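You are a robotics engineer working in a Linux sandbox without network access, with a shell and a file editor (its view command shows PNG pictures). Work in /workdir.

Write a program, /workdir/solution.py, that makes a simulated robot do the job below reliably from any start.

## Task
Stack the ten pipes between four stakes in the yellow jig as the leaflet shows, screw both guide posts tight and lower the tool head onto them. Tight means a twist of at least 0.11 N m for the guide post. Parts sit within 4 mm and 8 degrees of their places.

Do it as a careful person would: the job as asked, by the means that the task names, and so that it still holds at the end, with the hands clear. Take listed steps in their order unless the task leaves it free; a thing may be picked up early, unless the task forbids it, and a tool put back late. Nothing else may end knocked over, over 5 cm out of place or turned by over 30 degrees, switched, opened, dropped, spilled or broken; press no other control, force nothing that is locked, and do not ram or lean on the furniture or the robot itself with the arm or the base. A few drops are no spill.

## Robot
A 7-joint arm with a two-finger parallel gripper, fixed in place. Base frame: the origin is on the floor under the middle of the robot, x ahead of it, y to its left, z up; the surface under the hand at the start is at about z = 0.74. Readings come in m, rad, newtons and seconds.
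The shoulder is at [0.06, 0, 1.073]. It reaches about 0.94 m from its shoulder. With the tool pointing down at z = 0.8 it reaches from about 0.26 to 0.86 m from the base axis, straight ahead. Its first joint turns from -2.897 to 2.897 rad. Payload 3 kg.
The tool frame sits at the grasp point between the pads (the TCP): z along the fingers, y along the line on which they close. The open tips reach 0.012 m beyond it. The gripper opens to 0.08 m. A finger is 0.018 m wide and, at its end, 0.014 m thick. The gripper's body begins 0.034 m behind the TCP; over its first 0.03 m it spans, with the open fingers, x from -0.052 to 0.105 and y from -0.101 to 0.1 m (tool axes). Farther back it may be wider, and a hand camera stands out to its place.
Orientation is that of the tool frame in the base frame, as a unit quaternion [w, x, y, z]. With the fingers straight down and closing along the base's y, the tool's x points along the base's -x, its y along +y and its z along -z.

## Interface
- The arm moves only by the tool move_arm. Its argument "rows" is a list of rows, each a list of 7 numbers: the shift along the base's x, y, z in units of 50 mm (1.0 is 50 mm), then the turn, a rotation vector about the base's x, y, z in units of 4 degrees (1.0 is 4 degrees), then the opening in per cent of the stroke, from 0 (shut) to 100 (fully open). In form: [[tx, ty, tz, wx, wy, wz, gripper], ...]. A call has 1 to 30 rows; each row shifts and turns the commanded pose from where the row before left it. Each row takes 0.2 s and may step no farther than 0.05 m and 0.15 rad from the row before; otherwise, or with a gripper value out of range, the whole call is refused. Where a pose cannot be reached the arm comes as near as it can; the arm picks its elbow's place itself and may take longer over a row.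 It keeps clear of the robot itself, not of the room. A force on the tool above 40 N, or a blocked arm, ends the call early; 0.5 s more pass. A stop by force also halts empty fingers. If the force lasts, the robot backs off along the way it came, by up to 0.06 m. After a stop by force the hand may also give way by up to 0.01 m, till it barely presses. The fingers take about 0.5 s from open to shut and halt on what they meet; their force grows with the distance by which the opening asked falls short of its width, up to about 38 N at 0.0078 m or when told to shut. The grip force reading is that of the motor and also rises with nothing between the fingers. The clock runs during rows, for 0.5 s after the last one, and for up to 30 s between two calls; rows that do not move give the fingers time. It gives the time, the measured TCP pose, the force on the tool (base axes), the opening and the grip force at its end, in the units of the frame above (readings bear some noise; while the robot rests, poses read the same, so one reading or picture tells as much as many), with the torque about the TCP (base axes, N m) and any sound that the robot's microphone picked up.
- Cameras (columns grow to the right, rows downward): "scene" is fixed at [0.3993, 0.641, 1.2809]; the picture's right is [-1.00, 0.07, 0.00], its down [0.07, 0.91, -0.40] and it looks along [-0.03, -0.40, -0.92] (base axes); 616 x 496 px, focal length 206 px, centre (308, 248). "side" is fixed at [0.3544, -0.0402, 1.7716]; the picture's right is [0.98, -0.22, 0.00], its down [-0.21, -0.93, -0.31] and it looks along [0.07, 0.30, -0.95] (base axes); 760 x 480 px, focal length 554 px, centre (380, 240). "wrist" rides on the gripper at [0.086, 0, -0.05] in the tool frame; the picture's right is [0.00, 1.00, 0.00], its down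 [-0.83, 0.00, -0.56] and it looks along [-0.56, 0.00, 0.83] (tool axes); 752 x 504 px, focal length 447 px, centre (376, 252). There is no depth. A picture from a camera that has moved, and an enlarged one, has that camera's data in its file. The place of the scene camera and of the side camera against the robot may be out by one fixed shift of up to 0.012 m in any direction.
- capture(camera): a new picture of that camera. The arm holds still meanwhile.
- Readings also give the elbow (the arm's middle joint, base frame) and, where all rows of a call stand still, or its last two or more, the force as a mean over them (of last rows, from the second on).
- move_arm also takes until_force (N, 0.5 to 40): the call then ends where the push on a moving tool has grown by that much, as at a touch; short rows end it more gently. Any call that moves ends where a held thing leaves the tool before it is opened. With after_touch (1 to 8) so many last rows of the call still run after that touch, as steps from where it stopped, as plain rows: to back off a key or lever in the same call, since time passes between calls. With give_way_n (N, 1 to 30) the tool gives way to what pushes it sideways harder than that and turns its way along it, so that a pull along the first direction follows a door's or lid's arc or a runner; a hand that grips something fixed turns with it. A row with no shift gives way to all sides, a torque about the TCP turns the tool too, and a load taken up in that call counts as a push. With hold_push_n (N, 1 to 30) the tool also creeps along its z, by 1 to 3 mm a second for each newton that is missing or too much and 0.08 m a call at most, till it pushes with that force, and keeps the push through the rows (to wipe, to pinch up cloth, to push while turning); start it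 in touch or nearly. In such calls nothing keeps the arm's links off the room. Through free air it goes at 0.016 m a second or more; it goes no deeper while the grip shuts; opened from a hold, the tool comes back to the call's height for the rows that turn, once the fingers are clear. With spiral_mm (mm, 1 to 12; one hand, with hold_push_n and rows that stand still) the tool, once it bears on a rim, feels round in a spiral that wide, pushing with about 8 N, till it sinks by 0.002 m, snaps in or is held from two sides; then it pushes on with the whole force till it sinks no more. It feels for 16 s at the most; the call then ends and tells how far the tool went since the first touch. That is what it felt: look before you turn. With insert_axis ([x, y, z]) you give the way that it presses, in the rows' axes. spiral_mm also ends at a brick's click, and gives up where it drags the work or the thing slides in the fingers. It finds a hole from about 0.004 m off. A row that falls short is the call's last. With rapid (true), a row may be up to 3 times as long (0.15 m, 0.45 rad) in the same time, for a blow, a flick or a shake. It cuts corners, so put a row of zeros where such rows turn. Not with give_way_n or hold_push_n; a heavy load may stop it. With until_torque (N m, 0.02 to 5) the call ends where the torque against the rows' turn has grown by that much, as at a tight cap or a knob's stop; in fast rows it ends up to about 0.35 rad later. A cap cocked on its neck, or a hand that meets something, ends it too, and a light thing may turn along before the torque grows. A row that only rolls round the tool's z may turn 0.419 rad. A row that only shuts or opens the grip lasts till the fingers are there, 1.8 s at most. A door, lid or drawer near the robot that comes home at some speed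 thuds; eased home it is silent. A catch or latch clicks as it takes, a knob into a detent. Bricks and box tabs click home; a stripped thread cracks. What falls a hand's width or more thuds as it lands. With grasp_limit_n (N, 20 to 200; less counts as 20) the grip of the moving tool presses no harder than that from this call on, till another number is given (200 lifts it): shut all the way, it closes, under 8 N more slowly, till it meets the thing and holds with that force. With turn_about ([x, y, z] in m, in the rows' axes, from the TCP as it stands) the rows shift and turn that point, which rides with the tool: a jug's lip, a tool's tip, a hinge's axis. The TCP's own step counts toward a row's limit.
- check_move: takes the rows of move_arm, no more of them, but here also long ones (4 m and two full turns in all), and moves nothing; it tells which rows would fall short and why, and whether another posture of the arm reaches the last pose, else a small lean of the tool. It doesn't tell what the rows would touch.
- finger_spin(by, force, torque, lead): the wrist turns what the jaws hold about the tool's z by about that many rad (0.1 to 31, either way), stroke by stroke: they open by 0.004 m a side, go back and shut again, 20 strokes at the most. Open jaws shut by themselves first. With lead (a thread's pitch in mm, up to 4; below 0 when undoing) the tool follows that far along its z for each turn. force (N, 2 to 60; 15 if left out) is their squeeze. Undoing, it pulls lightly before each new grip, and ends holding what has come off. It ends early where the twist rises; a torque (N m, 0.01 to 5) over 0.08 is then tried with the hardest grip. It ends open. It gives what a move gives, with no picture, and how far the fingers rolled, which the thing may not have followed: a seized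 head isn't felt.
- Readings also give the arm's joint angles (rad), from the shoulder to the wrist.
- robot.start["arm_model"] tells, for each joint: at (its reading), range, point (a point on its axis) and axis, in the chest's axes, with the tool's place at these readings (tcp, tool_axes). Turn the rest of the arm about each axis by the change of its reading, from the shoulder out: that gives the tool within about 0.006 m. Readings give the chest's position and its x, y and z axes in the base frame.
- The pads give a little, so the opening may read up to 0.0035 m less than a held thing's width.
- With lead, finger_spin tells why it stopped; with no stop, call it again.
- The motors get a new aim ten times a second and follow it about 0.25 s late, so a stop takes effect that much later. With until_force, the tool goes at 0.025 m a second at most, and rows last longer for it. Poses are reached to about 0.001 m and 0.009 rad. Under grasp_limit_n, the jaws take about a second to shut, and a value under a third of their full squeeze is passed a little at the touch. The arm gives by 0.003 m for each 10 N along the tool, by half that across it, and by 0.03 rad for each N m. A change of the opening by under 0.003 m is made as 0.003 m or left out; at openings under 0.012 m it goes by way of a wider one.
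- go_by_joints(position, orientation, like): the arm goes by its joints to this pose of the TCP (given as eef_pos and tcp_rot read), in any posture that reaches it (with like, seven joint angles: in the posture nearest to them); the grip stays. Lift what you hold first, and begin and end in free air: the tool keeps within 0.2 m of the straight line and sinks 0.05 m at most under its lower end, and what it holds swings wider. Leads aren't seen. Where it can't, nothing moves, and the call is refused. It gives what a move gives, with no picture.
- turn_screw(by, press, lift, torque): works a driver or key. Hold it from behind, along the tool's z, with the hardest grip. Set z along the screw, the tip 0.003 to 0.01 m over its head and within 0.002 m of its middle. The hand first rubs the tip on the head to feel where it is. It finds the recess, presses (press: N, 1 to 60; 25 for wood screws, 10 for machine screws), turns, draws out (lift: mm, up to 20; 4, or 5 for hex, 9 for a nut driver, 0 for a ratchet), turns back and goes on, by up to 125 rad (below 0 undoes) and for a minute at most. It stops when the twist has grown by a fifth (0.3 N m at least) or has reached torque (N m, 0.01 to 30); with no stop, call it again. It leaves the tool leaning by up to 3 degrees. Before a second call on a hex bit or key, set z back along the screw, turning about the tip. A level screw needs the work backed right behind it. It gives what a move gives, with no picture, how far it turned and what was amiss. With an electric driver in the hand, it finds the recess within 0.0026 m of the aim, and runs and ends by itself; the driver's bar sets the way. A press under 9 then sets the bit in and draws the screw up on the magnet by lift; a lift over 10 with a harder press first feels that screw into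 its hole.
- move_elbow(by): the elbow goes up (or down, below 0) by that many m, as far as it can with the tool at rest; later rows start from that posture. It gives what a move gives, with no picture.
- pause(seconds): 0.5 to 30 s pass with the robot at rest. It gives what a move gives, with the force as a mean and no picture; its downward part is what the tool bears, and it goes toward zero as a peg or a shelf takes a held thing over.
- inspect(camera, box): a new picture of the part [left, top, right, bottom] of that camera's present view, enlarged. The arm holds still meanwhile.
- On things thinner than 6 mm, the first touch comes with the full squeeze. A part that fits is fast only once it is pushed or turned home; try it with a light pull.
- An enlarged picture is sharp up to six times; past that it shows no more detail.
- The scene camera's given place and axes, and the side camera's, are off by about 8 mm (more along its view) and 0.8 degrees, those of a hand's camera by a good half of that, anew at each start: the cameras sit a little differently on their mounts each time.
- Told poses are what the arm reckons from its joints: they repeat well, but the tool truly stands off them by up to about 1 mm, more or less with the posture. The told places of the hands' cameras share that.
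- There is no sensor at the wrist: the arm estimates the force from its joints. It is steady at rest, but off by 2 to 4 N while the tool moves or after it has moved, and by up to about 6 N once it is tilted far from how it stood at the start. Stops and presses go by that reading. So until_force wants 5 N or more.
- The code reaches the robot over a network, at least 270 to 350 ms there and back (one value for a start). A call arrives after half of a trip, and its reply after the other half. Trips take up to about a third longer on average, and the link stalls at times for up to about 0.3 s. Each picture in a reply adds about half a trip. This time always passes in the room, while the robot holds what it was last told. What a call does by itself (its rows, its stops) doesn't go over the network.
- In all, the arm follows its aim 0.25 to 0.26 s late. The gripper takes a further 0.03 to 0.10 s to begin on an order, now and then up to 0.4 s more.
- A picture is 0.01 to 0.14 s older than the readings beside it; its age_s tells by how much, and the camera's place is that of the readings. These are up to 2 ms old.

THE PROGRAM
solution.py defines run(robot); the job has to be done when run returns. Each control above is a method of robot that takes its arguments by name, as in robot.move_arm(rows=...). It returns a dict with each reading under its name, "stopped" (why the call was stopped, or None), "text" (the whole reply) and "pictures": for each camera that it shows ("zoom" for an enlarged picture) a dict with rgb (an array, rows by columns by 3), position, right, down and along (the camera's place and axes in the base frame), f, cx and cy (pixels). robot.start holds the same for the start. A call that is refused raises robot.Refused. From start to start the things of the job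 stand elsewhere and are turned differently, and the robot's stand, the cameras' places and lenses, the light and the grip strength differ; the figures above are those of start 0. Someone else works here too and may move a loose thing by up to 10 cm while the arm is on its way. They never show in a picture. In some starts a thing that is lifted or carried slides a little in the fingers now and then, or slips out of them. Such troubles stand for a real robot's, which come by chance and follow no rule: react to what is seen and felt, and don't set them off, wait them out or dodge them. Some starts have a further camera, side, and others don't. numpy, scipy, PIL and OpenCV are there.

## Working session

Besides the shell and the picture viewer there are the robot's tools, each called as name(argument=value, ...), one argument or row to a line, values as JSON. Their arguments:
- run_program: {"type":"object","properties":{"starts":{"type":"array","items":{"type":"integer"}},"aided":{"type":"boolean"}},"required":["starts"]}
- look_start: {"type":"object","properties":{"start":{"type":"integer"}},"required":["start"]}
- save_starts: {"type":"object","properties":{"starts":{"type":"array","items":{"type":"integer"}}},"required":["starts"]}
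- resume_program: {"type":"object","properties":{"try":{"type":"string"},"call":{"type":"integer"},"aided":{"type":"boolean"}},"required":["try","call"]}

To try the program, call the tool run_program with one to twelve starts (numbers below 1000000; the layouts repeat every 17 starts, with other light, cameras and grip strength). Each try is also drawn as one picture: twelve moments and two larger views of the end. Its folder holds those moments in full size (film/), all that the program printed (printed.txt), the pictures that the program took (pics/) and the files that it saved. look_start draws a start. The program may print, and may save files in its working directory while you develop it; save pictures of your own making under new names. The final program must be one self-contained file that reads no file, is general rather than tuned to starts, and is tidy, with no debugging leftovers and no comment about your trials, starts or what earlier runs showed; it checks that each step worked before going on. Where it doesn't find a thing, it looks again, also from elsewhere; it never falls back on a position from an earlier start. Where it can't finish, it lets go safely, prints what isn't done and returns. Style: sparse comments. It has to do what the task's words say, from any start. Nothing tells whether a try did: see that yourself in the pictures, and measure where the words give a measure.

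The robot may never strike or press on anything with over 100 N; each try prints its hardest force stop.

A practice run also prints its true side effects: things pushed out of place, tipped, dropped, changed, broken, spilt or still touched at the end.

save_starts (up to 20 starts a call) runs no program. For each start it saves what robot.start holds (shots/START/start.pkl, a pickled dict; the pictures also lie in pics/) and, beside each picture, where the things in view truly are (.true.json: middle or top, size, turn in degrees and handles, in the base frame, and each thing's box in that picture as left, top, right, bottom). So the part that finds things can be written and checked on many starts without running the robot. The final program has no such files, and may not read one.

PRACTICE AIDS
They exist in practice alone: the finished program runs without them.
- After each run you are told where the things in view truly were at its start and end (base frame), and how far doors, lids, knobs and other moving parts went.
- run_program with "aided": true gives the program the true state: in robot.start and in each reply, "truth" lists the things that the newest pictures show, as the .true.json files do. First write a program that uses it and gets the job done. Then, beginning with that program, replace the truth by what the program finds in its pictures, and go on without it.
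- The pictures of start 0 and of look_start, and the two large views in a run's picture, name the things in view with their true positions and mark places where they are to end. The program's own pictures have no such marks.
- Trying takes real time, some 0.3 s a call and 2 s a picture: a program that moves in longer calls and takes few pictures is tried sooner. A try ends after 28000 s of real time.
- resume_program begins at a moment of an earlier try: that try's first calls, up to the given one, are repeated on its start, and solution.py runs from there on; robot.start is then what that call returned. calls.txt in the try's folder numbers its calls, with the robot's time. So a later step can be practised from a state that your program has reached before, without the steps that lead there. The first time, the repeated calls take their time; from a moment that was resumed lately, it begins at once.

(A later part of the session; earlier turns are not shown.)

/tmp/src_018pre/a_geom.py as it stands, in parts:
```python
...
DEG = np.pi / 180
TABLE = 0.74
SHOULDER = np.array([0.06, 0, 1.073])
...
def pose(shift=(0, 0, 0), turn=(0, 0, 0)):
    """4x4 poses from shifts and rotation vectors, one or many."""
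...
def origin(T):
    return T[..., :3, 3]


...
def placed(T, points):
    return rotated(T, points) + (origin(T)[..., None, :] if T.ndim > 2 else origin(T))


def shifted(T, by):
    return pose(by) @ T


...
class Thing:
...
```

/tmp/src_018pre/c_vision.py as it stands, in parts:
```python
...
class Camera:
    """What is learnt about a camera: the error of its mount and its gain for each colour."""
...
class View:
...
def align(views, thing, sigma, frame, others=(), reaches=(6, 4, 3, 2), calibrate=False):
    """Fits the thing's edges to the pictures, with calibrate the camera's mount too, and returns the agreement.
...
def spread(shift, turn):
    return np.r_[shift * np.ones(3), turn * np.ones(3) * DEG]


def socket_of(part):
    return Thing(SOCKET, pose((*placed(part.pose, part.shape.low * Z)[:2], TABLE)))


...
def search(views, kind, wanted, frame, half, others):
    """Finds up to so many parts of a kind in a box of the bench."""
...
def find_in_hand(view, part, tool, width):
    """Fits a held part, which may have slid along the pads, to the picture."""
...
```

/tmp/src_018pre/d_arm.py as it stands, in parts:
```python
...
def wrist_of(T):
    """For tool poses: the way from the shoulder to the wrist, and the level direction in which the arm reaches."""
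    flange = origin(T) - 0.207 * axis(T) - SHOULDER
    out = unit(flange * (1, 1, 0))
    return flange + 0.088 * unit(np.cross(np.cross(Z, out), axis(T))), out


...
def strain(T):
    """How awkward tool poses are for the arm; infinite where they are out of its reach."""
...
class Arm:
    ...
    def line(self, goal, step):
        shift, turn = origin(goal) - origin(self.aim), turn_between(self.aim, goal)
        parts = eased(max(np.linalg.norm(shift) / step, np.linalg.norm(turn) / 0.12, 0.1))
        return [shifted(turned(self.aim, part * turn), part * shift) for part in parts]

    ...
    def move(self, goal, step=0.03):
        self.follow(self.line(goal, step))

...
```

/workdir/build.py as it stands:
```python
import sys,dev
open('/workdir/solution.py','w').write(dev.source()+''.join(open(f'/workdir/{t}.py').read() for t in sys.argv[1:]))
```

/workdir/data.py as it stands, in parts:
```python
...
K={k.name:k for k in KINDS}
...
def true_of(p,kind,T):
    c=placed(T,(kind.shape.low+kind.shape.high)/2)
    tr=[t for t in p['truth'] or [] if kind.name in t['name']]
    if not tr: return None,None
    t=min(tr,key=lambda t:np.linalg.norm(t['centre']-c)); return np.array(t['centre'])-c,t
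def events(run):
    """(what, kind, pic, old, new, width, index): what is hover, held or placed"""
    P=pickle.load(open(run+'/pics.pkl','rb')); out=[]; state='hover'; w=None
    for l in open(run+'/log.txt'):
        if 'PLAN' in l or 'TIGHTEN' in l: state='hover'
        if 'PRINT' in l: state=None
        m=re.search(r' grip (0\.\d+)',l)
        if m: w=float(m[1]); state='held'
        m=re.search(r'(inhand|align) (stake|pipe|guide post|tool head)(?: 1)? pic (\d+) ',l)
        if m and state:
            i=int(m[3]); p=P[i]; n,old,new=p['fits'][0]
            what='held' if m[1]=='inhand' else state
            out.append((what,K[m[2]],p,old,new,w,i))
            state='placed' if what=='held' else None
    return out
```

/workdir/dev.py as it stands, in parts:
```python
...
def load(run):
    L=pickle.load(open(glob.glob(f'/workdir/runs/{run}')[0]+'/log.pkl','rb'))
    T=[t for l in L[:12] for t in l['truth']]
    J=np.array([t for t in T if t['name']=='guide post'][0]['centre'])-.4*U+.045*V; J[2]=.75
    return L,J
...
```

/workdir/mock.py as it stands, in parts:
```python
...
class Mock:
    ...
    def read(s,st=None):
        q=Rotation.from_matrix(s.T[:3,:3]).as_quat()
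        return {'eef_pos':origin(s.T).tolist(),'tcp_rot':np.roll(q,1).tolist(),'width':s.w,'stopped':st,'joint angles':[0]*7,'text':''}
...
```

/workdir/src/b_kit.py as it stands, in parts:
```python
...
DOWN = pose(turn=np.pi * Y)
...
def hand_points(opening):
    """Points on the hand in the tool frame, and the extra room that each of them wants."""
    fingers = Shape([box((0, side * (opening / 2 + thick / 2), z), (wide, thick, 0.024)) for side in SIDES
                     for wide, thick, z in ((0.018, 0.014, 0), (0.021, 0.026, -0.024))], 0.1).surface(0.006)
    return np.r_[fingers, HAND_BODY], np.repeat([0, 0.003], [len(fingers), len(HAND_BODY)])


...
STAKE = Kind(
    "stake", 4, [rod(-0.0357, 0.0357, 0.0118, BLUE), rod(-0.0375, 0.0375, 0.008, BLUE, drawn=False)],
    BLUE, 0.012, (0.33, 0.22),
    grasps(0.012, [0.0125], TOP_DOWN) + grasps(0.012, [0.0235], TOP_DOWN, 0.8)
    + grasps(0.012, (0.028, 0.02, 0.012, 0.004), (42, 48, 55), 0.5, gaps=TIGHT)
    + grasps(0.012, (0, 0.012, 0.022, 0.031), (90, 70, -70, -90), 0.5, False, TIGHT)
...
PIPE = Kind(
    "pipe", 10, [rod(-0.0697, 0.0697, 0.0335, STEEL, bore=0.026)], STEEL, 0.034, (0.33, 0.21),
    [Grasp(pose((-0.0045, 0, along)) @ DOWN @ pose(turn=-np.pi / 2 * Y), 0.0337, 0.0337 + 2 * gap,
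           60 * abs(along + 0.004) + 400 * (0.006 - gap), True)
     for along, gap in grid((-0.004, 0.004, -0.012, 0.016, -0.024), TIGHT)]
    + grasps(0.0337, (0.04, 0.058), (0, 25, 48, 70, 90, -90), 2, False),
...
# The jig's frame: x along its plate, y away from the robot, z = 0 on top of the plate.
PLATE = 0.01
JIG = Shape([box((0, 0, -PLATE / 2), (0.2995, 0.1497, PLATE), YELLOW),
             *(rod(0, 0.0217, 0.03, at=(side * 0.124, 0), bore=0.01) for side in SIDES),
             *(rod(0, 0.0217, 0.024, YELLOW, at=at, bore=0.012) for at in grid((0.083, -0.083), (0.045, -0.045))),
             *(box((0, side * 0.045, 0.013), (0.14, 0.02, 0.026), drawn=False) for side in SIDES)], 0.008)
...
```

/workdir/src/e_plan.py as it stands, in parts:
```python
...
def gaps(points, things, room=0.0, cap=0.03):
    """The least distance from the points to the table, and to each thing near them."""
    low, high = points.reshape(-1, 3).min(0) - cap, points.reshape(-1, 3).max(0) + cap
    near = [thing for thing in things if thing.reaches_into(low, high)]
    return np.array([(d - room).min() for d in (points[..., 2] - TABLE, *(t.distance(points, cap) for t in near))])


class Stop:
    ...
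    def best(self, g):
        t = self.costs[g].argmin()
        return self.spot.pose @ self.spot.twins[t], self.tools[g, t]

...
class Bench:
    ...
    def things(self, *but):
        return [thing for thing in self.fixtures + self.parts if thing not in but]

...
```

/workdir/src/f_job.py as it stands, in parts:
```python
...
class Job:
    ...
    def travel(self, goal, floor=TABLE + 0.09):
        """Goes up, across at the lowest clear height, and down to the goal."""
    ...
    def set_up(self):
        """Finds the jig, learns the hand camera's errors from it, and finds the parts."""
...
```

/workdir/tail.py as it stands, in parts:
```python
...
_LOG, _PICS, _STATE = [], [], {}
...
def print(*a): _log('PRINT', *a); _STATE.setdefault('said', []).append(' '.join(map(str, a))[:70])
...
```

View /workdir/v/a.png

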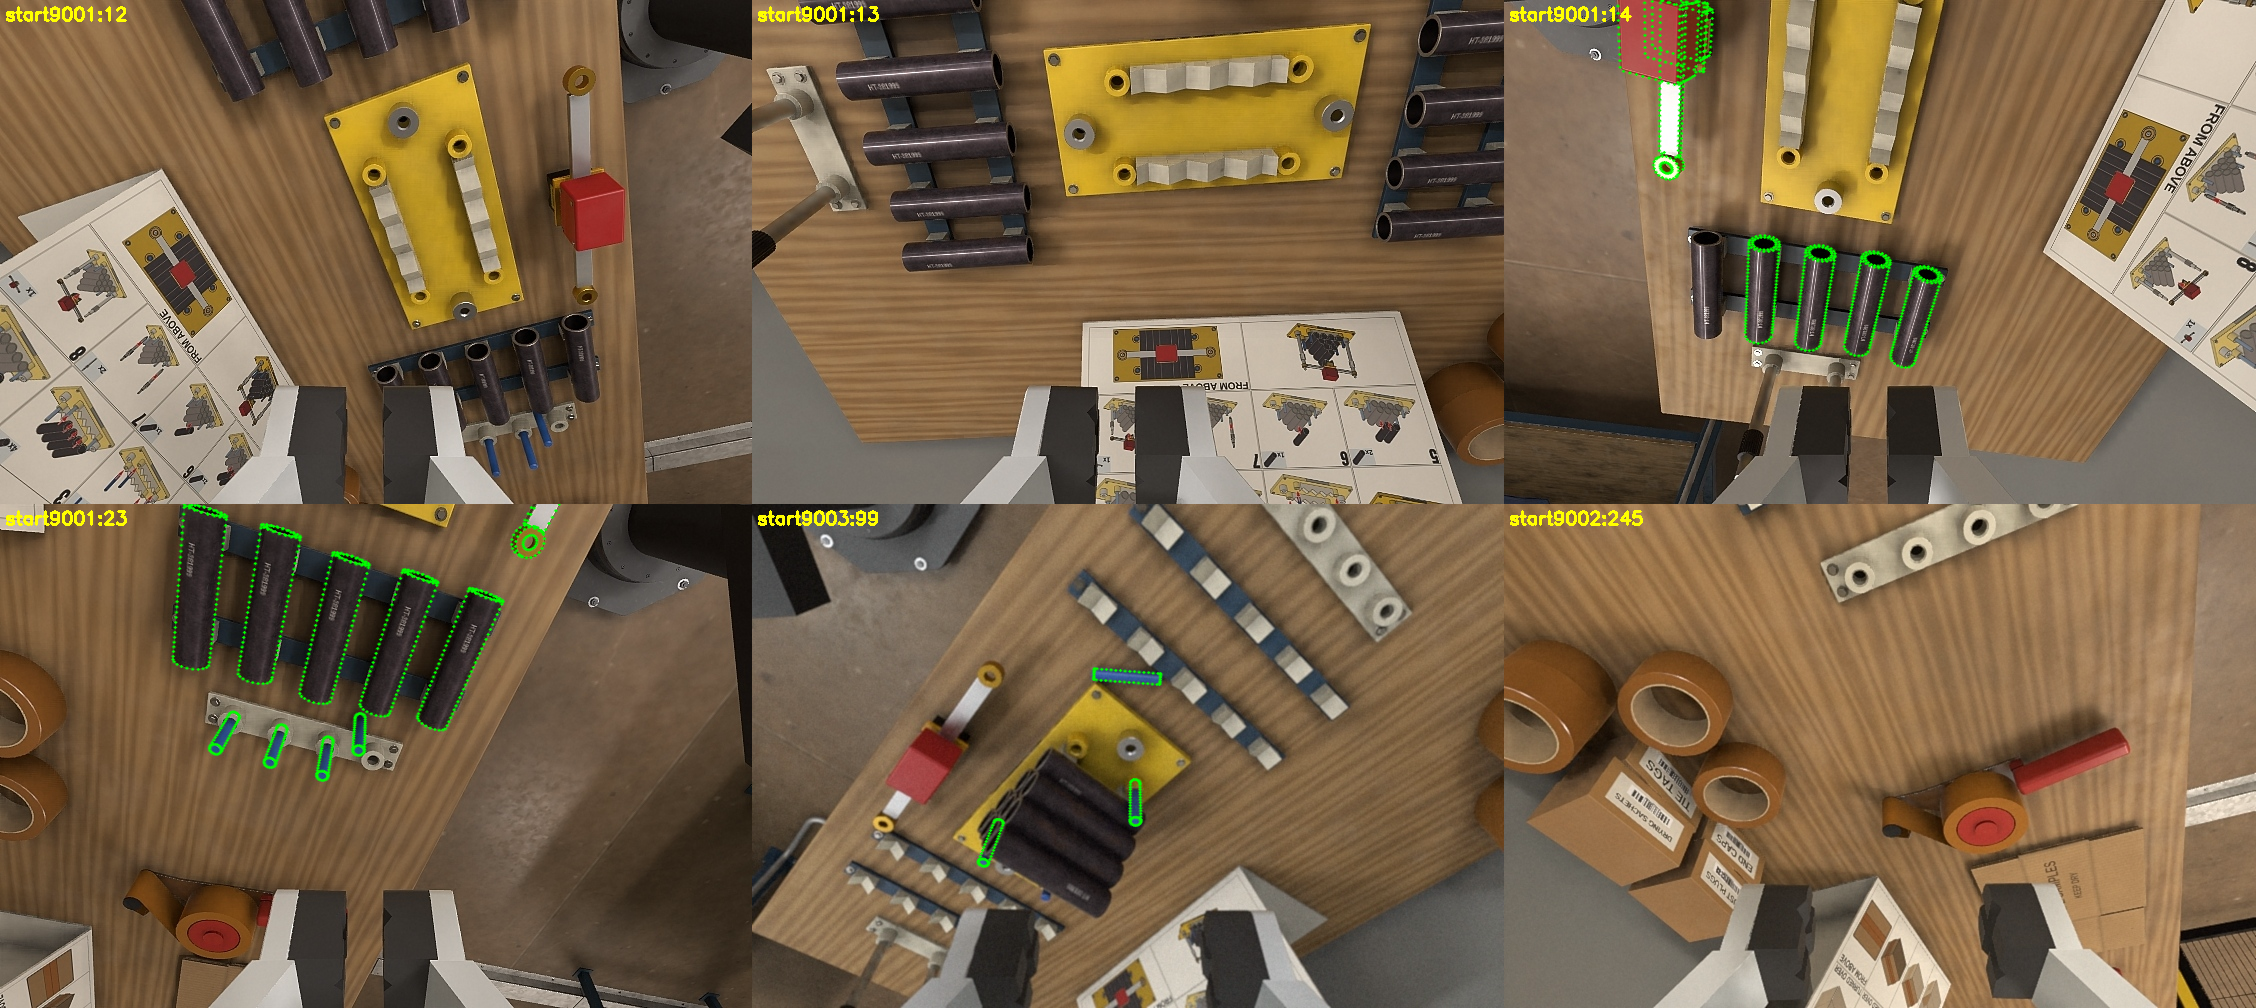

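```bash
cd /workdir && awk '($1>1090 && $1<1225)||($1>2150&&$1<2215)' runs/018_start9010/log.txt | grep -v "align pipe\|align tool\|align guide" | sed "s/\['hardest.*//; s/(the readings.*//" | cut -c1-200 | head -60; echo; awk '($1>1100 && $1<1215)' runs/018_start9009/log.txt | grep -v "align pipe\|align tool\|align guide" | cut -c1-200 | head -30
```

```text
1112.6    align stake 1 pic 87 0.69 moved [ 0.3 -0.   0.1] turn 0.2 err [-1.6  0.  -1. ]
1117.6    move_arm {'until_force': 7.5} z 0.7551 F [0.4, 1.2, 0.3] Tz 0.1 w 0.0239  
1117.6    feel short 0.6
1118.9    grip 0.011 35.0 [1.56, 0.74, -0.0, 1.81, 0.32, 0.87, 0.54]
1133.3    inhand stake pic 88 0.58 n 1 w 0.011 moved [-0.8  1.9  0.7] turn 0.3 err [-1.8  2.1 -0.2]
1136.6    move_arm {'until_force': 7.5} z 0.7549 F [0.3, -1.0, 4.6] Tz 0.01 w 0.011 stopped in row 1: the force on the tool passed its limit at 40 N 
1136.6    feel short 4.8
1137.5    move_arm {} z 0.7549 F [-0.1, 0.0, 1.5] Tz -0.13 w 0.0239 stopped in row 1: the force on the tool passed its limit at 40 N 
1158.4    align stake 2 pic 91 0.61 moved [-0.1  0.1  0.1] turn 0.1 err [-0.9  0.  -2. ]
1158.4    align stake 3 pic 91 0.67 moved [-0.2 -3.4 -1.2] turn 0.1 err [-1.5  0.5 -1.2]
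1158.4 PLAN stake 1 0 t 5.2 none
1158.4 PLAN stake 1 0 t 5.0 none
1158.4 PLAN stake 1 0 t 5.4 none
1158.4 PLAN stake 1 36 t 11.9 [-500. -127.   15.] tilt 20 yaw -48 span 0.562 -> [-500. -186.   16.] tilt 20 yaw 128 span 0.445 g [-10.   0.  31.]
1193.3    align stake 1 pic 92 0.70 moved [0.3 0.1 0.1] turn 0.0 err [-1.2  0.6 -1.1]
1198.4    move_arm {'until_force': 7.5} z 0.7550 F [-0.8, 0.7, 2.1] Tz 0.14 w 0.0239  
1198.4    feel short 1.0
1199.6    grip 0.0 27.5 [1.34, 0.76, 0.24, 1.82, 0.09, 0.83, 0.67]
1200.8 PRINT Looking again: the stake isn't between the fingers.
1205.0    move_arm {'until_force': 15} z 0.8023 F [-0.1, 1.0, 1.7] Tz -0.09 w 0.032  
1221.2    align stake 2 pic 95 0.62 moved [ 0.1 -0.6  0.2] turn 0.0 err [-0.8 -0.5 -1.8]
1221.2 search stake 1 of 1 views 3 pic 95 t 0.6 [0.66] [-498.  -67.    5.] [-0.0, 1.0, 0.01]
1221.2 PLAN stake 1 0 t 5.1 none
1221.2 PLAN stake 1 0 t 4.6 none
1221.2 PLAN stake 1 0 t 5.1 none
1221.2 PLAN stake 1 36 t 15.3 [-498.  -67.   15.] tilt 20 yaw -43 span 0.604 -> [-500. -155.   16.] tilt 20 yaw 130 span 0.462 g [-10.   0.   0.]
2150.7    go_by_joints {'position': [-0.048, 0.5686, 1.1483], 'orientation': [-0.018, -0.144, 0.989, -0.004], 'like': [1.7585005601092059, 0.0, 0.0, 2.1, 0.0, 1.1, 1.4693293607276505]} z 1.1486 F [1.4
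2150.7    align stake 3 pic 149 0.64 moved [ 0.1 -0.  -0. ] turn 0.1 err [-0.8 -0.4 -1.4]
2150.7    align stake 3 pic 149 0.68 moved [-0.5 -2.  -0.9] turn 0.2 err [-1.   0.1 -0.8]
2150.7 PLAN stake 1 0 t 5.7 none
2150.7 PLAN stake 1 0 t 5.6 none
2150.7 PLAN stake 1 0 t 5.8 none
2150.7 PLAN stake 1 54 t 19.0 [-500.  -86.   15.] tilt 20 yaw -45 span 0.592 -> [-500. -146.   16.] tilt 20 yaw 131 span 0.467 g [-10.   0.  31.]
2187.1    align stake 1 pic 150 0.68 moved [ 0.1 -0.1  0.1] turn 0.1 err [-0.9 -0.  -0.7]
2192.0    move_arm {'until_force': 7.5} z 0.7551 F [1.6, -0.9, 0.6] Tz 0.13 w 0.0239  
2192.0    feel short 0.4
2193.3    grip 0.011 34.9 [1.56, 0.82, -0.06, 1.67, 0.34, 0.95, 0.5]
2207.8    inhand stake pic 151 0.55 n 1 w 0.011 moved [-0.4  1.5  0.6] turn 0.3 err [-0.8  2.1 -0.4]
2211.1    move_arm {'until_force': 7.5} z 0.7551 F [0.0, -0.4, 1.0] Tz 0.06 w 0.011 stopped in row 1: the force on the tool passed its limit at 40 N 
2211.1    feel short 4.9

1112.2 search stake 1 of 1 views 3 pic 83 t 0.5 [0.67] [-501.   40.    5.] [0.0, 1.0, 0.01]
1112.2 PLAN stake 1 0 t 7.1 none
1112.2 PLAN stake 1 0 t 7.0 none
1112.2 PLAN stake 1 63 t 20.2 [-501.   40.   15.] tilt 20 yaw -39 span 0.658 -> [-500.  -75.   16.] tilt 20 yaw -44 span 0.578 g [10.  0.  0.]
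1148.8    align stake 1 pic 84 0.56 moved [-0.1  0.5 -0.1] turn 0.1 err [-0.7  0.2 -1. ]
1154.0    move_arm {'until_force': 7.5} z 0.7550 F [-1.0, 1.1, 1.3] Tz 0.06 w 0.0241  
1154.0    feel short 0.7
1155.2    grip 0.0109 40.3 [1.69, 1.1, -0.29, 1.31, 0.0, 0.5, 0.81]
1161.2    inhand stake pic 85 0.33 n 1 w 0.0109 moved [-0.3  1.4  0.3] turn 0.2 err [ 0.1  1.8 -0.4]
1164.8    move_arm {'until_force': 7.5} z 0.7551 F [0.9, 1.9, 1.7] Tz 0.01 w 0.0109 stopped in row 1: TOUCH 
1164.8    feel short 4.4
1186.1    align stake 3 pic 88 0.67 moved [ 0.9 -1.4 -0.8] turn 0.0 err [-0.3  0.2 -0.7]
1186.1 PLAN stake 1 0 t 7.6 [-499. -104.   15.] tilt 48 yaw 134 span 0.549 -> [-92. -49.  77.] tilt 42 yaw -75 span 0.435 g [-10.   0.  28.]
1203.4    align stake 1 pic 89 0.61 moved [0.5 0.5 0.1] turn 0.2 err [ 0.2  0.8 -0.6]
1208.6    move_arm {'until_force': 7.5} z 0.7554 F [-0.5, 0.2, -0.1] Tz 0.41 w 0.0238  
1208.6    feel short 0.4
1209.8    grip 0.0 31.1 [1.86, 0.83, -0.24, 1.79, -1.58, 0.47, -0.74]
1211.3 PRINT Looking again: the stake isn't between the fingers.
```

```bash
cd /workdir && cat > /tmp/st.py <<'EOF'
import glob,re
for f in sorted(glob.glob('/workdir/runs/01[0-9]*/log.txt')):
    cur=None
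    for l in open(f):
        m=re.search(r'PLAN (stake|guide post) \d+ \d+ t \S+ \[(.*?)\] tilt (\S+) yaw (\S+) span \S+ -> \[(.*?)\] tilt (\S+) yaw \S+ span \S+ g \[(.*?)\]',l)
        if m:
            g=[float(x) for x in m[7].split()]; cur=None
            if abs(g[0])>0 or float(m[3])>33 or float(m[2].split()[2])<40: cur=[f.split('/')[-2][9:],m[1][:5],re.sub(r'\. *',' ',m[2]).split(),'tilt',m[3],'->',m[6],'g',g]
        if cur:
            m=re.search(r'z (0\.\d+) F',l)
            if m and len(cur)==9: cur.append(m[1])
            m=re.search(r' grip (\S+)',l)
            if m: cur.append('w '+m[1])
            if 'PRINT' in l: print(*cur,'FAIL',l.split('again:')[-1][:32].strip()); cur=None
            elif 'inhand' in l: print(*cur,'ok'); cur=None
EOF
python /tmp/st.py | tr -d "',"
```

```text
303 guide [-499 -115 17] tilt 34 -> 55 g [-7.0 0.0 0.0] 0.7576 w 0.0235 w 0.06 FAIL 1409.7 PRINT Done: stakes and pi
1001 stake [-241 48 62] tilt 10 -> 42 g [-7.0 0.0 28.0] 0.8023 w 0.0113 ok
2008 guide [367 -77 24] tilt 2 -> 0 g [7.0 0.0 0.0] 0.7641 w 0.0234 ok
2008 guide [-464 49 18] tilt 34 -> 55 g [-7.0 0.0 0.0] 0.7578 w 0.0234 ok
4012 stake [-245 44 56] tilt 2 -> 42 g [-10.0 0.0 28.0] 0.7966 w 0.011 ok
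4012 guide [-99 21 82] tilt 12 -> 55 g [-10.0 0.0 0.0] 0.8220 w 0.0235 ok
325 guide [258 43 24] tilt 1 -> 0 g [-4.0 0.0 -30.0] 0.7635 w 0.0152 ok
325 guide [481 9 20] tilt 24 -> 66 g [-7.0 0.0 0.0] 0.7599 w 0.0232 ok
9001 stake [-269 21 16] tilt 7 -> 0 g [7.0 0.0 22.0] 0.7560 w 0.0107 ok
9001 stake [-465 -104 15] tilt 20 -> 20 g [-10.0 0.0 31.0] 0.7550 w 0.0109 ok
9002 stake [-187 37 25] tilt 18 -> 20 g [-10.0 0.0 31.0] 0.7650 w 0.0 FAIL the stake isnt between the fin
9002 stake [-181 43 16] tilt 20 -> 20 g [-10.0 0.0 22.0] 0.7606 FAIL something is in the hands way.
9002 stake [-181 44 16] tilt 21 -> 20 g [-10.0 0.0 22.0] 0.7563 w 0.0111 ok
9002 stake [-466 -105 16] tilt 48 -> 42 g [-10.0 0.0 28.0] 0.7552 w 0.0112 w 0.0 FAIL forced.
9002 stake [-256 28 18] tilt 25 -> 20 g [-10.0 0.0 0.0] 0.7580 w 0.0109 ok
9002 stake [-499 -182 15] tilt 48 -> 42 g [-10.0 0.0 28.0] 0.7552 w 0.0112 ok
9003 stake [-299 -38 58] tilt 52 -> 48 g [-10.0 0.0 20.0] 0.7984 w 0.0109 FAIL stopped in row 26: the held thi
9004 stake [-245 22 19] tilt 7 -> 0 g [-7.0 -4.5 0.0] 0.7731 FAIL something is in the hands way.
9004 stake [-249 28 17] tilt 10 -> 0 g [-7.0 0.0 0.0] 0.7566 w 0.0109 ok
9004 stake [-497 -143 15] tilt 48 -> 42 g [-10.0 0.0 28.0] 0.7557 w 0.0113 w 0.0 FAIL forced.
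9005 stake [-182 35 13] tilt 0 -> 0 g [-7.0 0.0 12.0] 0.7585 FAIL something is in the hands way.
9005 stake [-183 35 13] tilt 1 -> 0 g [-7.0 0.0 12.0] 0.7587 FAIL something is in the hands way.
9007 stake [-36 39 58] tilt 48 -> 42 g [-10.0 0.0 28.0] 0.7981 w 0.0112 ok
9007 stake [-362 27 16] tilt 7 -> 0 g [-7.0 4.5 0.0] 0.7554 w 0.0745 ok
9008 stake [-130 97 20] tilt 9 -> 20 g [-10.0 0.0 12.0] 0.7610 w 0.0112 ok
9008 stake [477 -157 16] tilt 48 -> 42 g [-10.0 0.0 28.0] 0.7564 w 0.0112 FAIL stopped in row 5: the held thin
9008 stake [477 -163 18] tilt 45 -> 42 g [-10.0 0.0 28.0] FAIL a stake isnt where it should b
9008 stake [481 -156 16] tilt 46 -> 42 g [-10.0 0.0 28.0] 0.7563 w 0.0112 ok
9009 stake [-358 6 19] tilt 21 -> 20 g [-10.0 0.0 0.0] 0.7592 w 0.0109 ok
9009 stake [-501 40 15] tilt 20 -> 20 g [10.0 0.0 0.0] 0.7550 w 0.0109 ok
9009 stake [-499 -104 15] tilt 48 -> 42 g [-10.0 0.0 28.0] 0.7554 w 0.0 FAIL the stake isnt between the fin
9010 stake [-349 -49 16] tilt 8 -> 0 g [-7.0 0.0 0.0] 0.7569 w 0.011 ok
9010 stake [-503 126 15] tilt 20 -> 20 g [10.0 0.0 0.0] 0.7552 w 0.011 ok
9010 stake [-286 27 19] tilt 13 -> 20 g [-10.0 0.0 0.0] 0.7583 w 0.0108 ok
9010 stake [-500 -124 15] tilt 20 -> 20 g [-10.0 0.0 31.0] 0.7551 w 0.011 ok
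9010 stake [-500 -127 15] tilt 20 -> 20 g [-10.0 0.0 31.0] 0.7550 w 0.0 FAIL the stake isnt between the fin
9010 stake [-498 -67 15] tilt 20 -> 20 g [-10.0 0.0 0.0] 0.7560 w 0.011 ok
9010 stake [-500 -186 15] tilt 20 -> 20 g [-10.0 0.0 31.0] 0.7552 w 0.011 ok
9010 stake [-500 -86 15] tilt 20 -> 20 g [-10.0 0.0 31.0] 0.7550 w 0.011 ok
9010 stake [-500 -86 15] tilt 20 -> 20 g [-10.0 0.0 31.0] 0.7551 w 0.011 ok
9010 stake [-500 -148 15] tilt 20 -> 20 g [-10.0 0.0 31.0] 0.7550 w 0.011 ok
```

```bash
cd /workdir && cat > exp_tip.py <<'EOF'

def run(robot):
    job = Job(robot); _STATE['job'] = job
    job.set_up(); arm, b = job.arm, job.bench
    out = []
    def touch(name, x, y, h, pitch=0, roll=0, yaw=0, opening=0.024):
        arm.opening = opening
        T = b.frame @ pose((x, y, 0), yaw * DEG * Z) @ DOWN @ pose(turn=pitch * DEG * Y) @ pose(turn=roll * DEG * X)
        pts = hand_points(opening)[0]
        low = placed(T, pts)[:, 2].min()
        T = shifted(T, (TABLE + h - low) * Z)
        job.travel(shifted(T, 0.03 * Z)); arm.move(shifted(T, 0.005 * Z))
        arm.run(arm.line(shifted(T, -0.01 * Z), 0.0015), until_force=7.5)
        f = arm.reading['contact_force']; st = arm.reading['stopped']
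        out.append('%s p%d r%d y%d: %.1f F%.0f %s' % (name, pitch, roll, yaw, (placed(arm.pose, pts)[:, 2].min() - TABLE) * 1000, f[2], '' if st else 'NO'))
        arm.move(shifted(T, 0.03 * Z))
    for p, r in ((0, 0), (20, 0), (35, 0), (48, 0), (-20, 0), (0, 15), (0, -15)):
        touch('table', -0.5, -0.1, 0, p, r, 90 if p <= 0 else 180)
    touch('table', 0.5, -0.14, 0, 0, 0, 90)
    touch('table', 0.0, 0.11, 0, 0, 0, 90)
    touch('plate', 0.0, 0.0, 0.01, 0, 0, 90)
    touch('plate', -0.03, 0.0, 0.01, 0, 0, 90, 0.0)
    builtins.print(out)
EOF
python build.py tail exp_tip
```

```text
(no output)
```

run_program(
  starts=[0],
  aided=true,
)

```text
start 0: the program crashed; ended at 148 s after 50 calls; force stops 1, the hardest at 47 N; side effects: stake is still touched; picture: runs/019_start0/film.png
truly, at the start (base frame, m): short pipe middle [0.204, 0.414, 0.771], turned 45.0 degrees; short pipe middle [0.574, 0.044, 0.771], turned 45.0 degrees; short pipe middle [0.247, 0.462, 0.771], turned 45.0 degrees; short pipe middle [0.616, 0.093, 0.771], turned 45.0 degrees; short pipe middle [0.289, 0.51, 0.771], turned 45.0 degrees; short pipe middle [0.662, 0.137, 0.771], turned 45.0 degrees; short pipe middle [0.337, 0.553, 0.771], turned 45.0 degrees; short pipe middle [0.705, 0.185, 0.771], turned 45.0 degrees; short pipe middle [0.379, 0.601, 0.771], turned 45.0 degrees; short pipe middle [0.757, 0.223, 0.771], turned 45.0 degrees; blue stake middle [0.136, 0.546, 0.783], turned -45.0 degrees; blue stake middle [0.175, 0.585, 0.783], turned -45.0 degrees; blue stake middle [0.214, 0.624, 0.783], turned -45.0 degrees; blue stake middle [0.253, 0.663, 0.783], turned -45.0 degrees; red tool head middle [0.371, 0.219, 0.783], turned -44.0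 degrees; guide post middle [0.728, 0.007, 0.854], turned -45.0 degrees
truly, at the end (base frame, m): short pipe middle [0.204, 0.414, 0.771], turned 45.0 degrees; short pipe middle [0.574, 0.044, 0.771], turned 45.0 degrees; short pipe middle [0.247, 0.462, 0.771], turned 45.0 degrees; short pipe middle [0.616, 0.093, 0.771], turned 45.0 degrees; short pipe middle [0.289, 0.51, 0.771], turned 45.0 degrees; short pipe middle [0.662, 0.137, 0.771], turned 45.0 degrees; short pipe middle [0.337, 0.553, 0.771], turned 45.0 degrees; short pipe middle [0.705, 0.185, 0.771], turned 45.0 degrees; short pipe middle [0.379, 0.601, 0.771], turned 45.0 degrees; short pipe middle [0.757, 0.223, 0.771], turned 45.0 degrees; blue stake middle [0.136, 0.546, 0.784], turned -43.0 degrees; blue stake middle [0.175, 0.585, 0.783], turned -45.0 degrees; blue stake middle [0.214, 0.624, 0.783], turned -45.0 degrees; blue stake middle [0.253, 0.663, 0.783], turned -45.0 degrees; red tool head middle [0.371, 0.219, 0.783], turned -44.0 degrees; guide post middle [0.728, 0.007, 0.854], turned -45.0 degrees
Traceback (most recent call last):
  File "solution.py", line 1509, in run
    touch('table', -0.5, -0.1, 0, p, r, 90 if p <= 0 else 180)
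    ~~~~~^^^^^^^^^^^^^^^^^^^^^^^^^^^^^^^^^^^^^^^^^^^^^^^^^^^^^
  File "solution.py", line 1503, in touch
    job.travel(shifted(T, 0.03 * Z)); arm.move(shifted(T, 0.005 * Z))
    ~~~~~~~~~~^^^^^^^^^^^^^^^^^^^^^^
  File "solution.py", line 1004, in travel
    self.arm.follow(np.concatenate(legs))
    ~~~~~~~~~~~~~~~^^^^^^^^^^^^^^^^^^^^^^
  File "solution.py", line 710, in follow
    if not (near and self.run(self.line(some[-1], 0.03)[:30])):
                     ~~~~~~~~^^^^^^^^^^^^^^^^^^^^^^^^^^^^^^^^
  File "solution.py", line 694, in run
    raise Upset(stopped)
<run_path>.Upset: stopped in row 1: the force on the tool passed its limit at 47 N (the readings are from after the stop); the commanded pose is now the measured one
```

```bash
cd /workdir && python - <<'EOF'
s=open('exp_tip.py').read()
s=s.replace('''        T = b.frame @ pose((x, y, 0), yaw * DEG * Z) @ DOWN @ pose(turn=pitch * DEG * Y) @ pose(turn=roll * DEG * X)
        pts = hand_points(opening)[0]
        low = placed(T, pts)[:, 2].min()
        T = shifted(T, (TABLE + h - low) * Z)
''','''        pts = hand_points(opening)[0]; best = []
        for yaw in range(0, 360, 15):
            T = b.frame @ pose((x, y, 0), yaw * DEG * Z) @ DOWN @ pose(turn=pitch * DEG * Y) @ pose(turn=roll * DEG * X)
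            T = shifted(T, (TABLE + h - placed(T, pts)[:, 2].min()) * Z)
            W = wrist_of(T)[0] + SHOULDER
            if gaps(placed(T, pts), b.things(b.jig) if h else b.things())[1:].min(initial=1) > 0.008 and W[2] > TABLE + 0.13 and (not h or yaw % 180 == 0):
                best.append((float(strain(T)), yaw, T))
        if not best: return
        _, yaw, T = min(best, key=lambda t: t[0])
''').replace("builtins.print(out)","").replace("out.append(","builtins.print(").replace("(0, 15), (0, -15)","(-45, 0), (0, 15)")
open('exp_tip.py','w').write(s)
EOF
python build.py tail exp_tip
```

```text
(no output)
```

run_program(
  starts=[0],
  aided=true,
)

```text
start 0: the program ran to its end; ended at 214 s after 67 calls; force stops 0; side effects: none; picture: runs/020_start0/film.png
truly, at the start (base frame, m): short pipe middle [0.204, 0.414, 0.771], turned 45.0 degrees; short pipe middle [0.574, 0.044, 0.771], turned 45.0 degrees; short pipe middle [0.247, 0.462, 0.771], turned 45.0 degrees; short pipe middle [0.616, 0.093, 0.771], turned 45.0 degrees; short pipe middle [0.289, 0.51, 0.771], turned 45.0 degrees; short pipe middle [0.662, 0.137, 0.771], turned 45.0 degrees; short pipe middle [0.337, 0.553, 0.771], turned 45.0 degrees; short pipe middle [0.705, 0.185, 0.771], turned 45.0 degrees; short pipe middle [0.379, 0.601, 0.771], turned 45.0 degrees; short pipe middle [0.757, 0.223, 0.771], turned 45.0 degrees; blue stake middle [0.136, 0.546, 0.783], turned -45.0 degrees; blue stake middle [0.175, 0.585, 0.783], turned -45.0 degrees; blue stake middle [0.214, 0.624, 0.783], turned -45.0 degrees; blue stake middle [0.253, 0.663, 0.783], turned -45.0 degrees; red tool head middle [0.371, 0.219, 0.783], turned -44.0 degrees; guide post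 middle [0.728, 0.007, 0.854], turned -45.0 degrees
truly, at the end (base frame, m): short pipe middle [0.204, 0.414, 0.771], turned 45.0 degrees; short pipe middle [0.574, 0.044, 0.771], turned 45.0 degrees; short pipe middle [0.247, 0.462, 0.771], turned 45.0 degrees; short pipe middle [0.616, 0.093, 0.771], turned 45.0 degrees; short pipe middle [0.289, 0.51, 0.771], turned 45.0 degrees; short pipe middle [0.662, 0.137, 0.771], turned 45.0 degrees; short pipe middle [0.337, 0.553, 0.771], turned 45.0 degrees; short pipe middle [0.705, 0.185, 0.771], turned 45.0 degrees; short pipe middle [0.379, 0.601, 0.771], turned 45.0 degrees; short pipe middle [0.757, 0.223, 0.771], turned 45.0 degrees; blue stake middle [0.136, 0.546, 0.783], turned -45.0 degrees; blue stake middle [0.175, 0.585, 0.783], turned -45.0 degrees; blue stake middle [0.214, 0.624, 0.783], turned -45.0 degrees; blue stake middle [0.253, 0.663, 0.783], turned -45.0 degrees; red tool head middle [0.371, 0.219, 0.783], turned -44.0 degrees; guide post middle [0.728, 0.007, 0.854], turned -45.0 degrees
table p0 r0 y165: -0.1 F1 
table p20 r0 y45: -0.7 F-0 
table p35 r0 y270: -0.5 F3 
table p-45 r0 y90: -9.9 F1 NO
table p0 r15 y165: -0.2 F0 
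table p0 r0 y75: -0.4 F-1 
table p0 r0 y120: -0.3 F0 
plate p0 r0 y180: 13.4 F1 
plate p0 r0 y180: 11.6 F1
```

```bash
cd /workdir && cat > t_bias.py <<'EOF'
import dev
_s=dev.source; PL=__import__('sys').argv[1]
dev.source=lambda *a:_s(*a).replace('PLATE = 0.01\n','PLATE = %s\n'%PL)
exec(open('data.py').read())
R={}; S=[]
for run in sorted(glob.glob('runs/017*')):
    P=pickle.load(open(run+'/pics.pkl','rb')); cam=Camera(); cam.light=P[3]['light']
    mk=lambda p:View({**p['pic'],'rgb':cv2.imdecode(p['pic']['rgb'],1)},cam,380)
    views=[mk(p) for p in P[1:11]]
    o=np.array(eval([l for l in open(run+'/log.txt') if 'FRAME' in l][0].split('FRAME')[1]))
    jig=Thing(JIG,pose(o+PLATE*Z,-np.pi/4*Z))
    for reaches in ((24, 16, 10, 6), (4, 3, 2, 2, 2)):
        s=align(views[:4], jig, np.array([0.02, 0.02, 0.0003, 0, 0, 0.1]), jig.pose, (), reaches, calibrate=True)
    S.append(s)
    for n,old,new in P[10]['fits']:
        k=K[n]; part=Thing(k.shape,new,k); align(views,part,spread(.004,.3),new,[socket_of(part)] if k is STAKE else ())
        e,t=true_of(dict(truth=[t for p in P[1:11] for t in p['truth']]),k,part.pose)
        if np.linalg.norm(e)<.02: R.setdefault((n,'survey'),[]).append(-e*1e3)
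    for what,kind,p,old,new,w,i in events(run):
        if kind is PIPE and what!='hover': continue
        v=mk(p); tool=p['tool']; part=Thing(kind.shape,old,kind)
        e0,t=true_of(p,kind,old)
        if e0 is None or np.linalg.norm(e0)>.006: continue
        part.pose=shifted(old,e0*Z)
        if what=='held': find_in_hand(v,part,tool,w)
        else: align([v],part,spread(np.array([0.002, 0.002, 0.0005]), np.array([0.2, 0.2, 1])),pose(origin(old)))
        e,t=true_of(p,kind,part.pose)
        if np.linalg.norm(e)<.006: R.setdefault((kind.name,what),[]).append(-e@tool[:3,:3]*1e3)
np.set_printoptions(precision=2)
print(PL,'jig score',np.mean(S).round(3))
for k,v in sorted(R.items(),key=lambda kv:kv[0][::-1]): print('  ',*k,len(v),np.mean(v,0),np.std(v,0))
EOF
export OMP_NUM_THREADS=1; (python t_bias.py 0.010 > /tmp/a.txt & python t_bias.py 0.012 > /tmp/b.txt; wait); paste /tmp/a.txt /tmp/b.txt | expand -t 70
```

```text
0.010 jig score 0.585                                                 0.012 jig score 0.586
   guide post held 12 [ 0.34 -0.05 -0.22] [1.38 0.51 0.58]               guide post held 12 [-0.6  -0.06 -0.36] [1.53 0.5  0.58]
   stake held 46 [ 0.23 -0.25  0.27] [0.74 0.64 0.15]                    stake held 46 [-0.77 -0.31  0.23] [0.7  0.66 0.13]
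   tool head held 10 [-0.31 -0.27  0.92] [0.44 0.6  0.29]                tool head held 10 [-1.   -0.26  0.27] [0.61 0.57 0.42]
   guide post hover 24 [ 0.36 -0.45  0.03] [0.71 0.71 0.04]              guide post hover 24 [-0.36 -0.47 -0.05] [0.79 0.68 0.1 ]
   pipe hover 123 [ 0.03 -0.13  0.05] [0.66 0.73 0.15]                   pipe hover 123 [-0.02 -0.11  0.05] [0.71 0.72 0.15]
   stake hover 48 [ 0.16 -0.07 -0.02] [0.72 0.74 0.07]                   stake hover 48 [-0.77 -0.12 -0.05] [0.73 0.75 0.13]
   tool head hover 10 [ 0.19 -0.21  0.21] [0.45 0.66 0.08]               tool head hover 10 [-0.26 -0.24 -0.22] [0.44 0.66 0.07]
   guide post placed 11 [ 0.05 -0.33 -0.12] [0.48 0.61 0.49]             guide post placed 11 [-0.58 -0.38 -0.28] [0.68 0.63 0.74]
   stake placed 47 [ 0.09 -0.21 -0.01] [0.59 0.71 0.06]                  stake placed 47 [-0.89 -0.26 -0.03] [0.57 0.71 0.07]
   tool head placed 10 [ 0.49 -0.31  0.2 ] [0.57 0.52 0.07]              tool head placed 10 [-0.05 -0.35 -0.05] [0.51 0.53 0.15]
   guide post survey 12 [ 0.11 -0.53 -1.16] [0.57 1.1  0.37]             guide post survey 12 [ 0.18 -0.55  0.7 ] [0.59 1.08 0.38]
   pipe survey 120 [ 0.29 -0.26 -0.47] [0.82 0.74 0.65]                  pipe survey 120 [ 0.3  -0.16  1.37] [0.8  0.74 0.64]
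   stake survey 48 [ 0.36 -0.   -0.82] [1.11 0.63 0.62]                  stake survey 48 [ 0.34 -0.06  1.34] [1.09 0.63 0.61]
   tool head survey 10 [-0.2  -0.2  -0.78] [0.74 0.63 0.21]              tool head survey 10 [-0.19 -0.31  0.79] [0.77 0.58 0.27]
```

```bash
cd /workdir && ls runs/018_start9010/film | head -20; python - <<'EOF'
import cv2
a=cv2.imread('/workdir/start0/pics/000_side.png'); b=cv2.imread('/workdir/runs/020_start0/film.png'); print(a.shape,b.shape)
cv2.imwrite('/workdir/v/a.png',cv2.resize(b,None,fx=0.8,fy=0.8,interpolation=cv2.INTER_AREA))
EOF
```

```text
00_0s.png
01_50s.png
02_97s.png
03_179s.png
04_309s.png
05_544s.png
06_782s.png
07_1107s.png
08_1411s.png
09_1777s.png
10_2097s.png
11_2356s.png
(480, 760, 3) (1000, 1280, 3)
```

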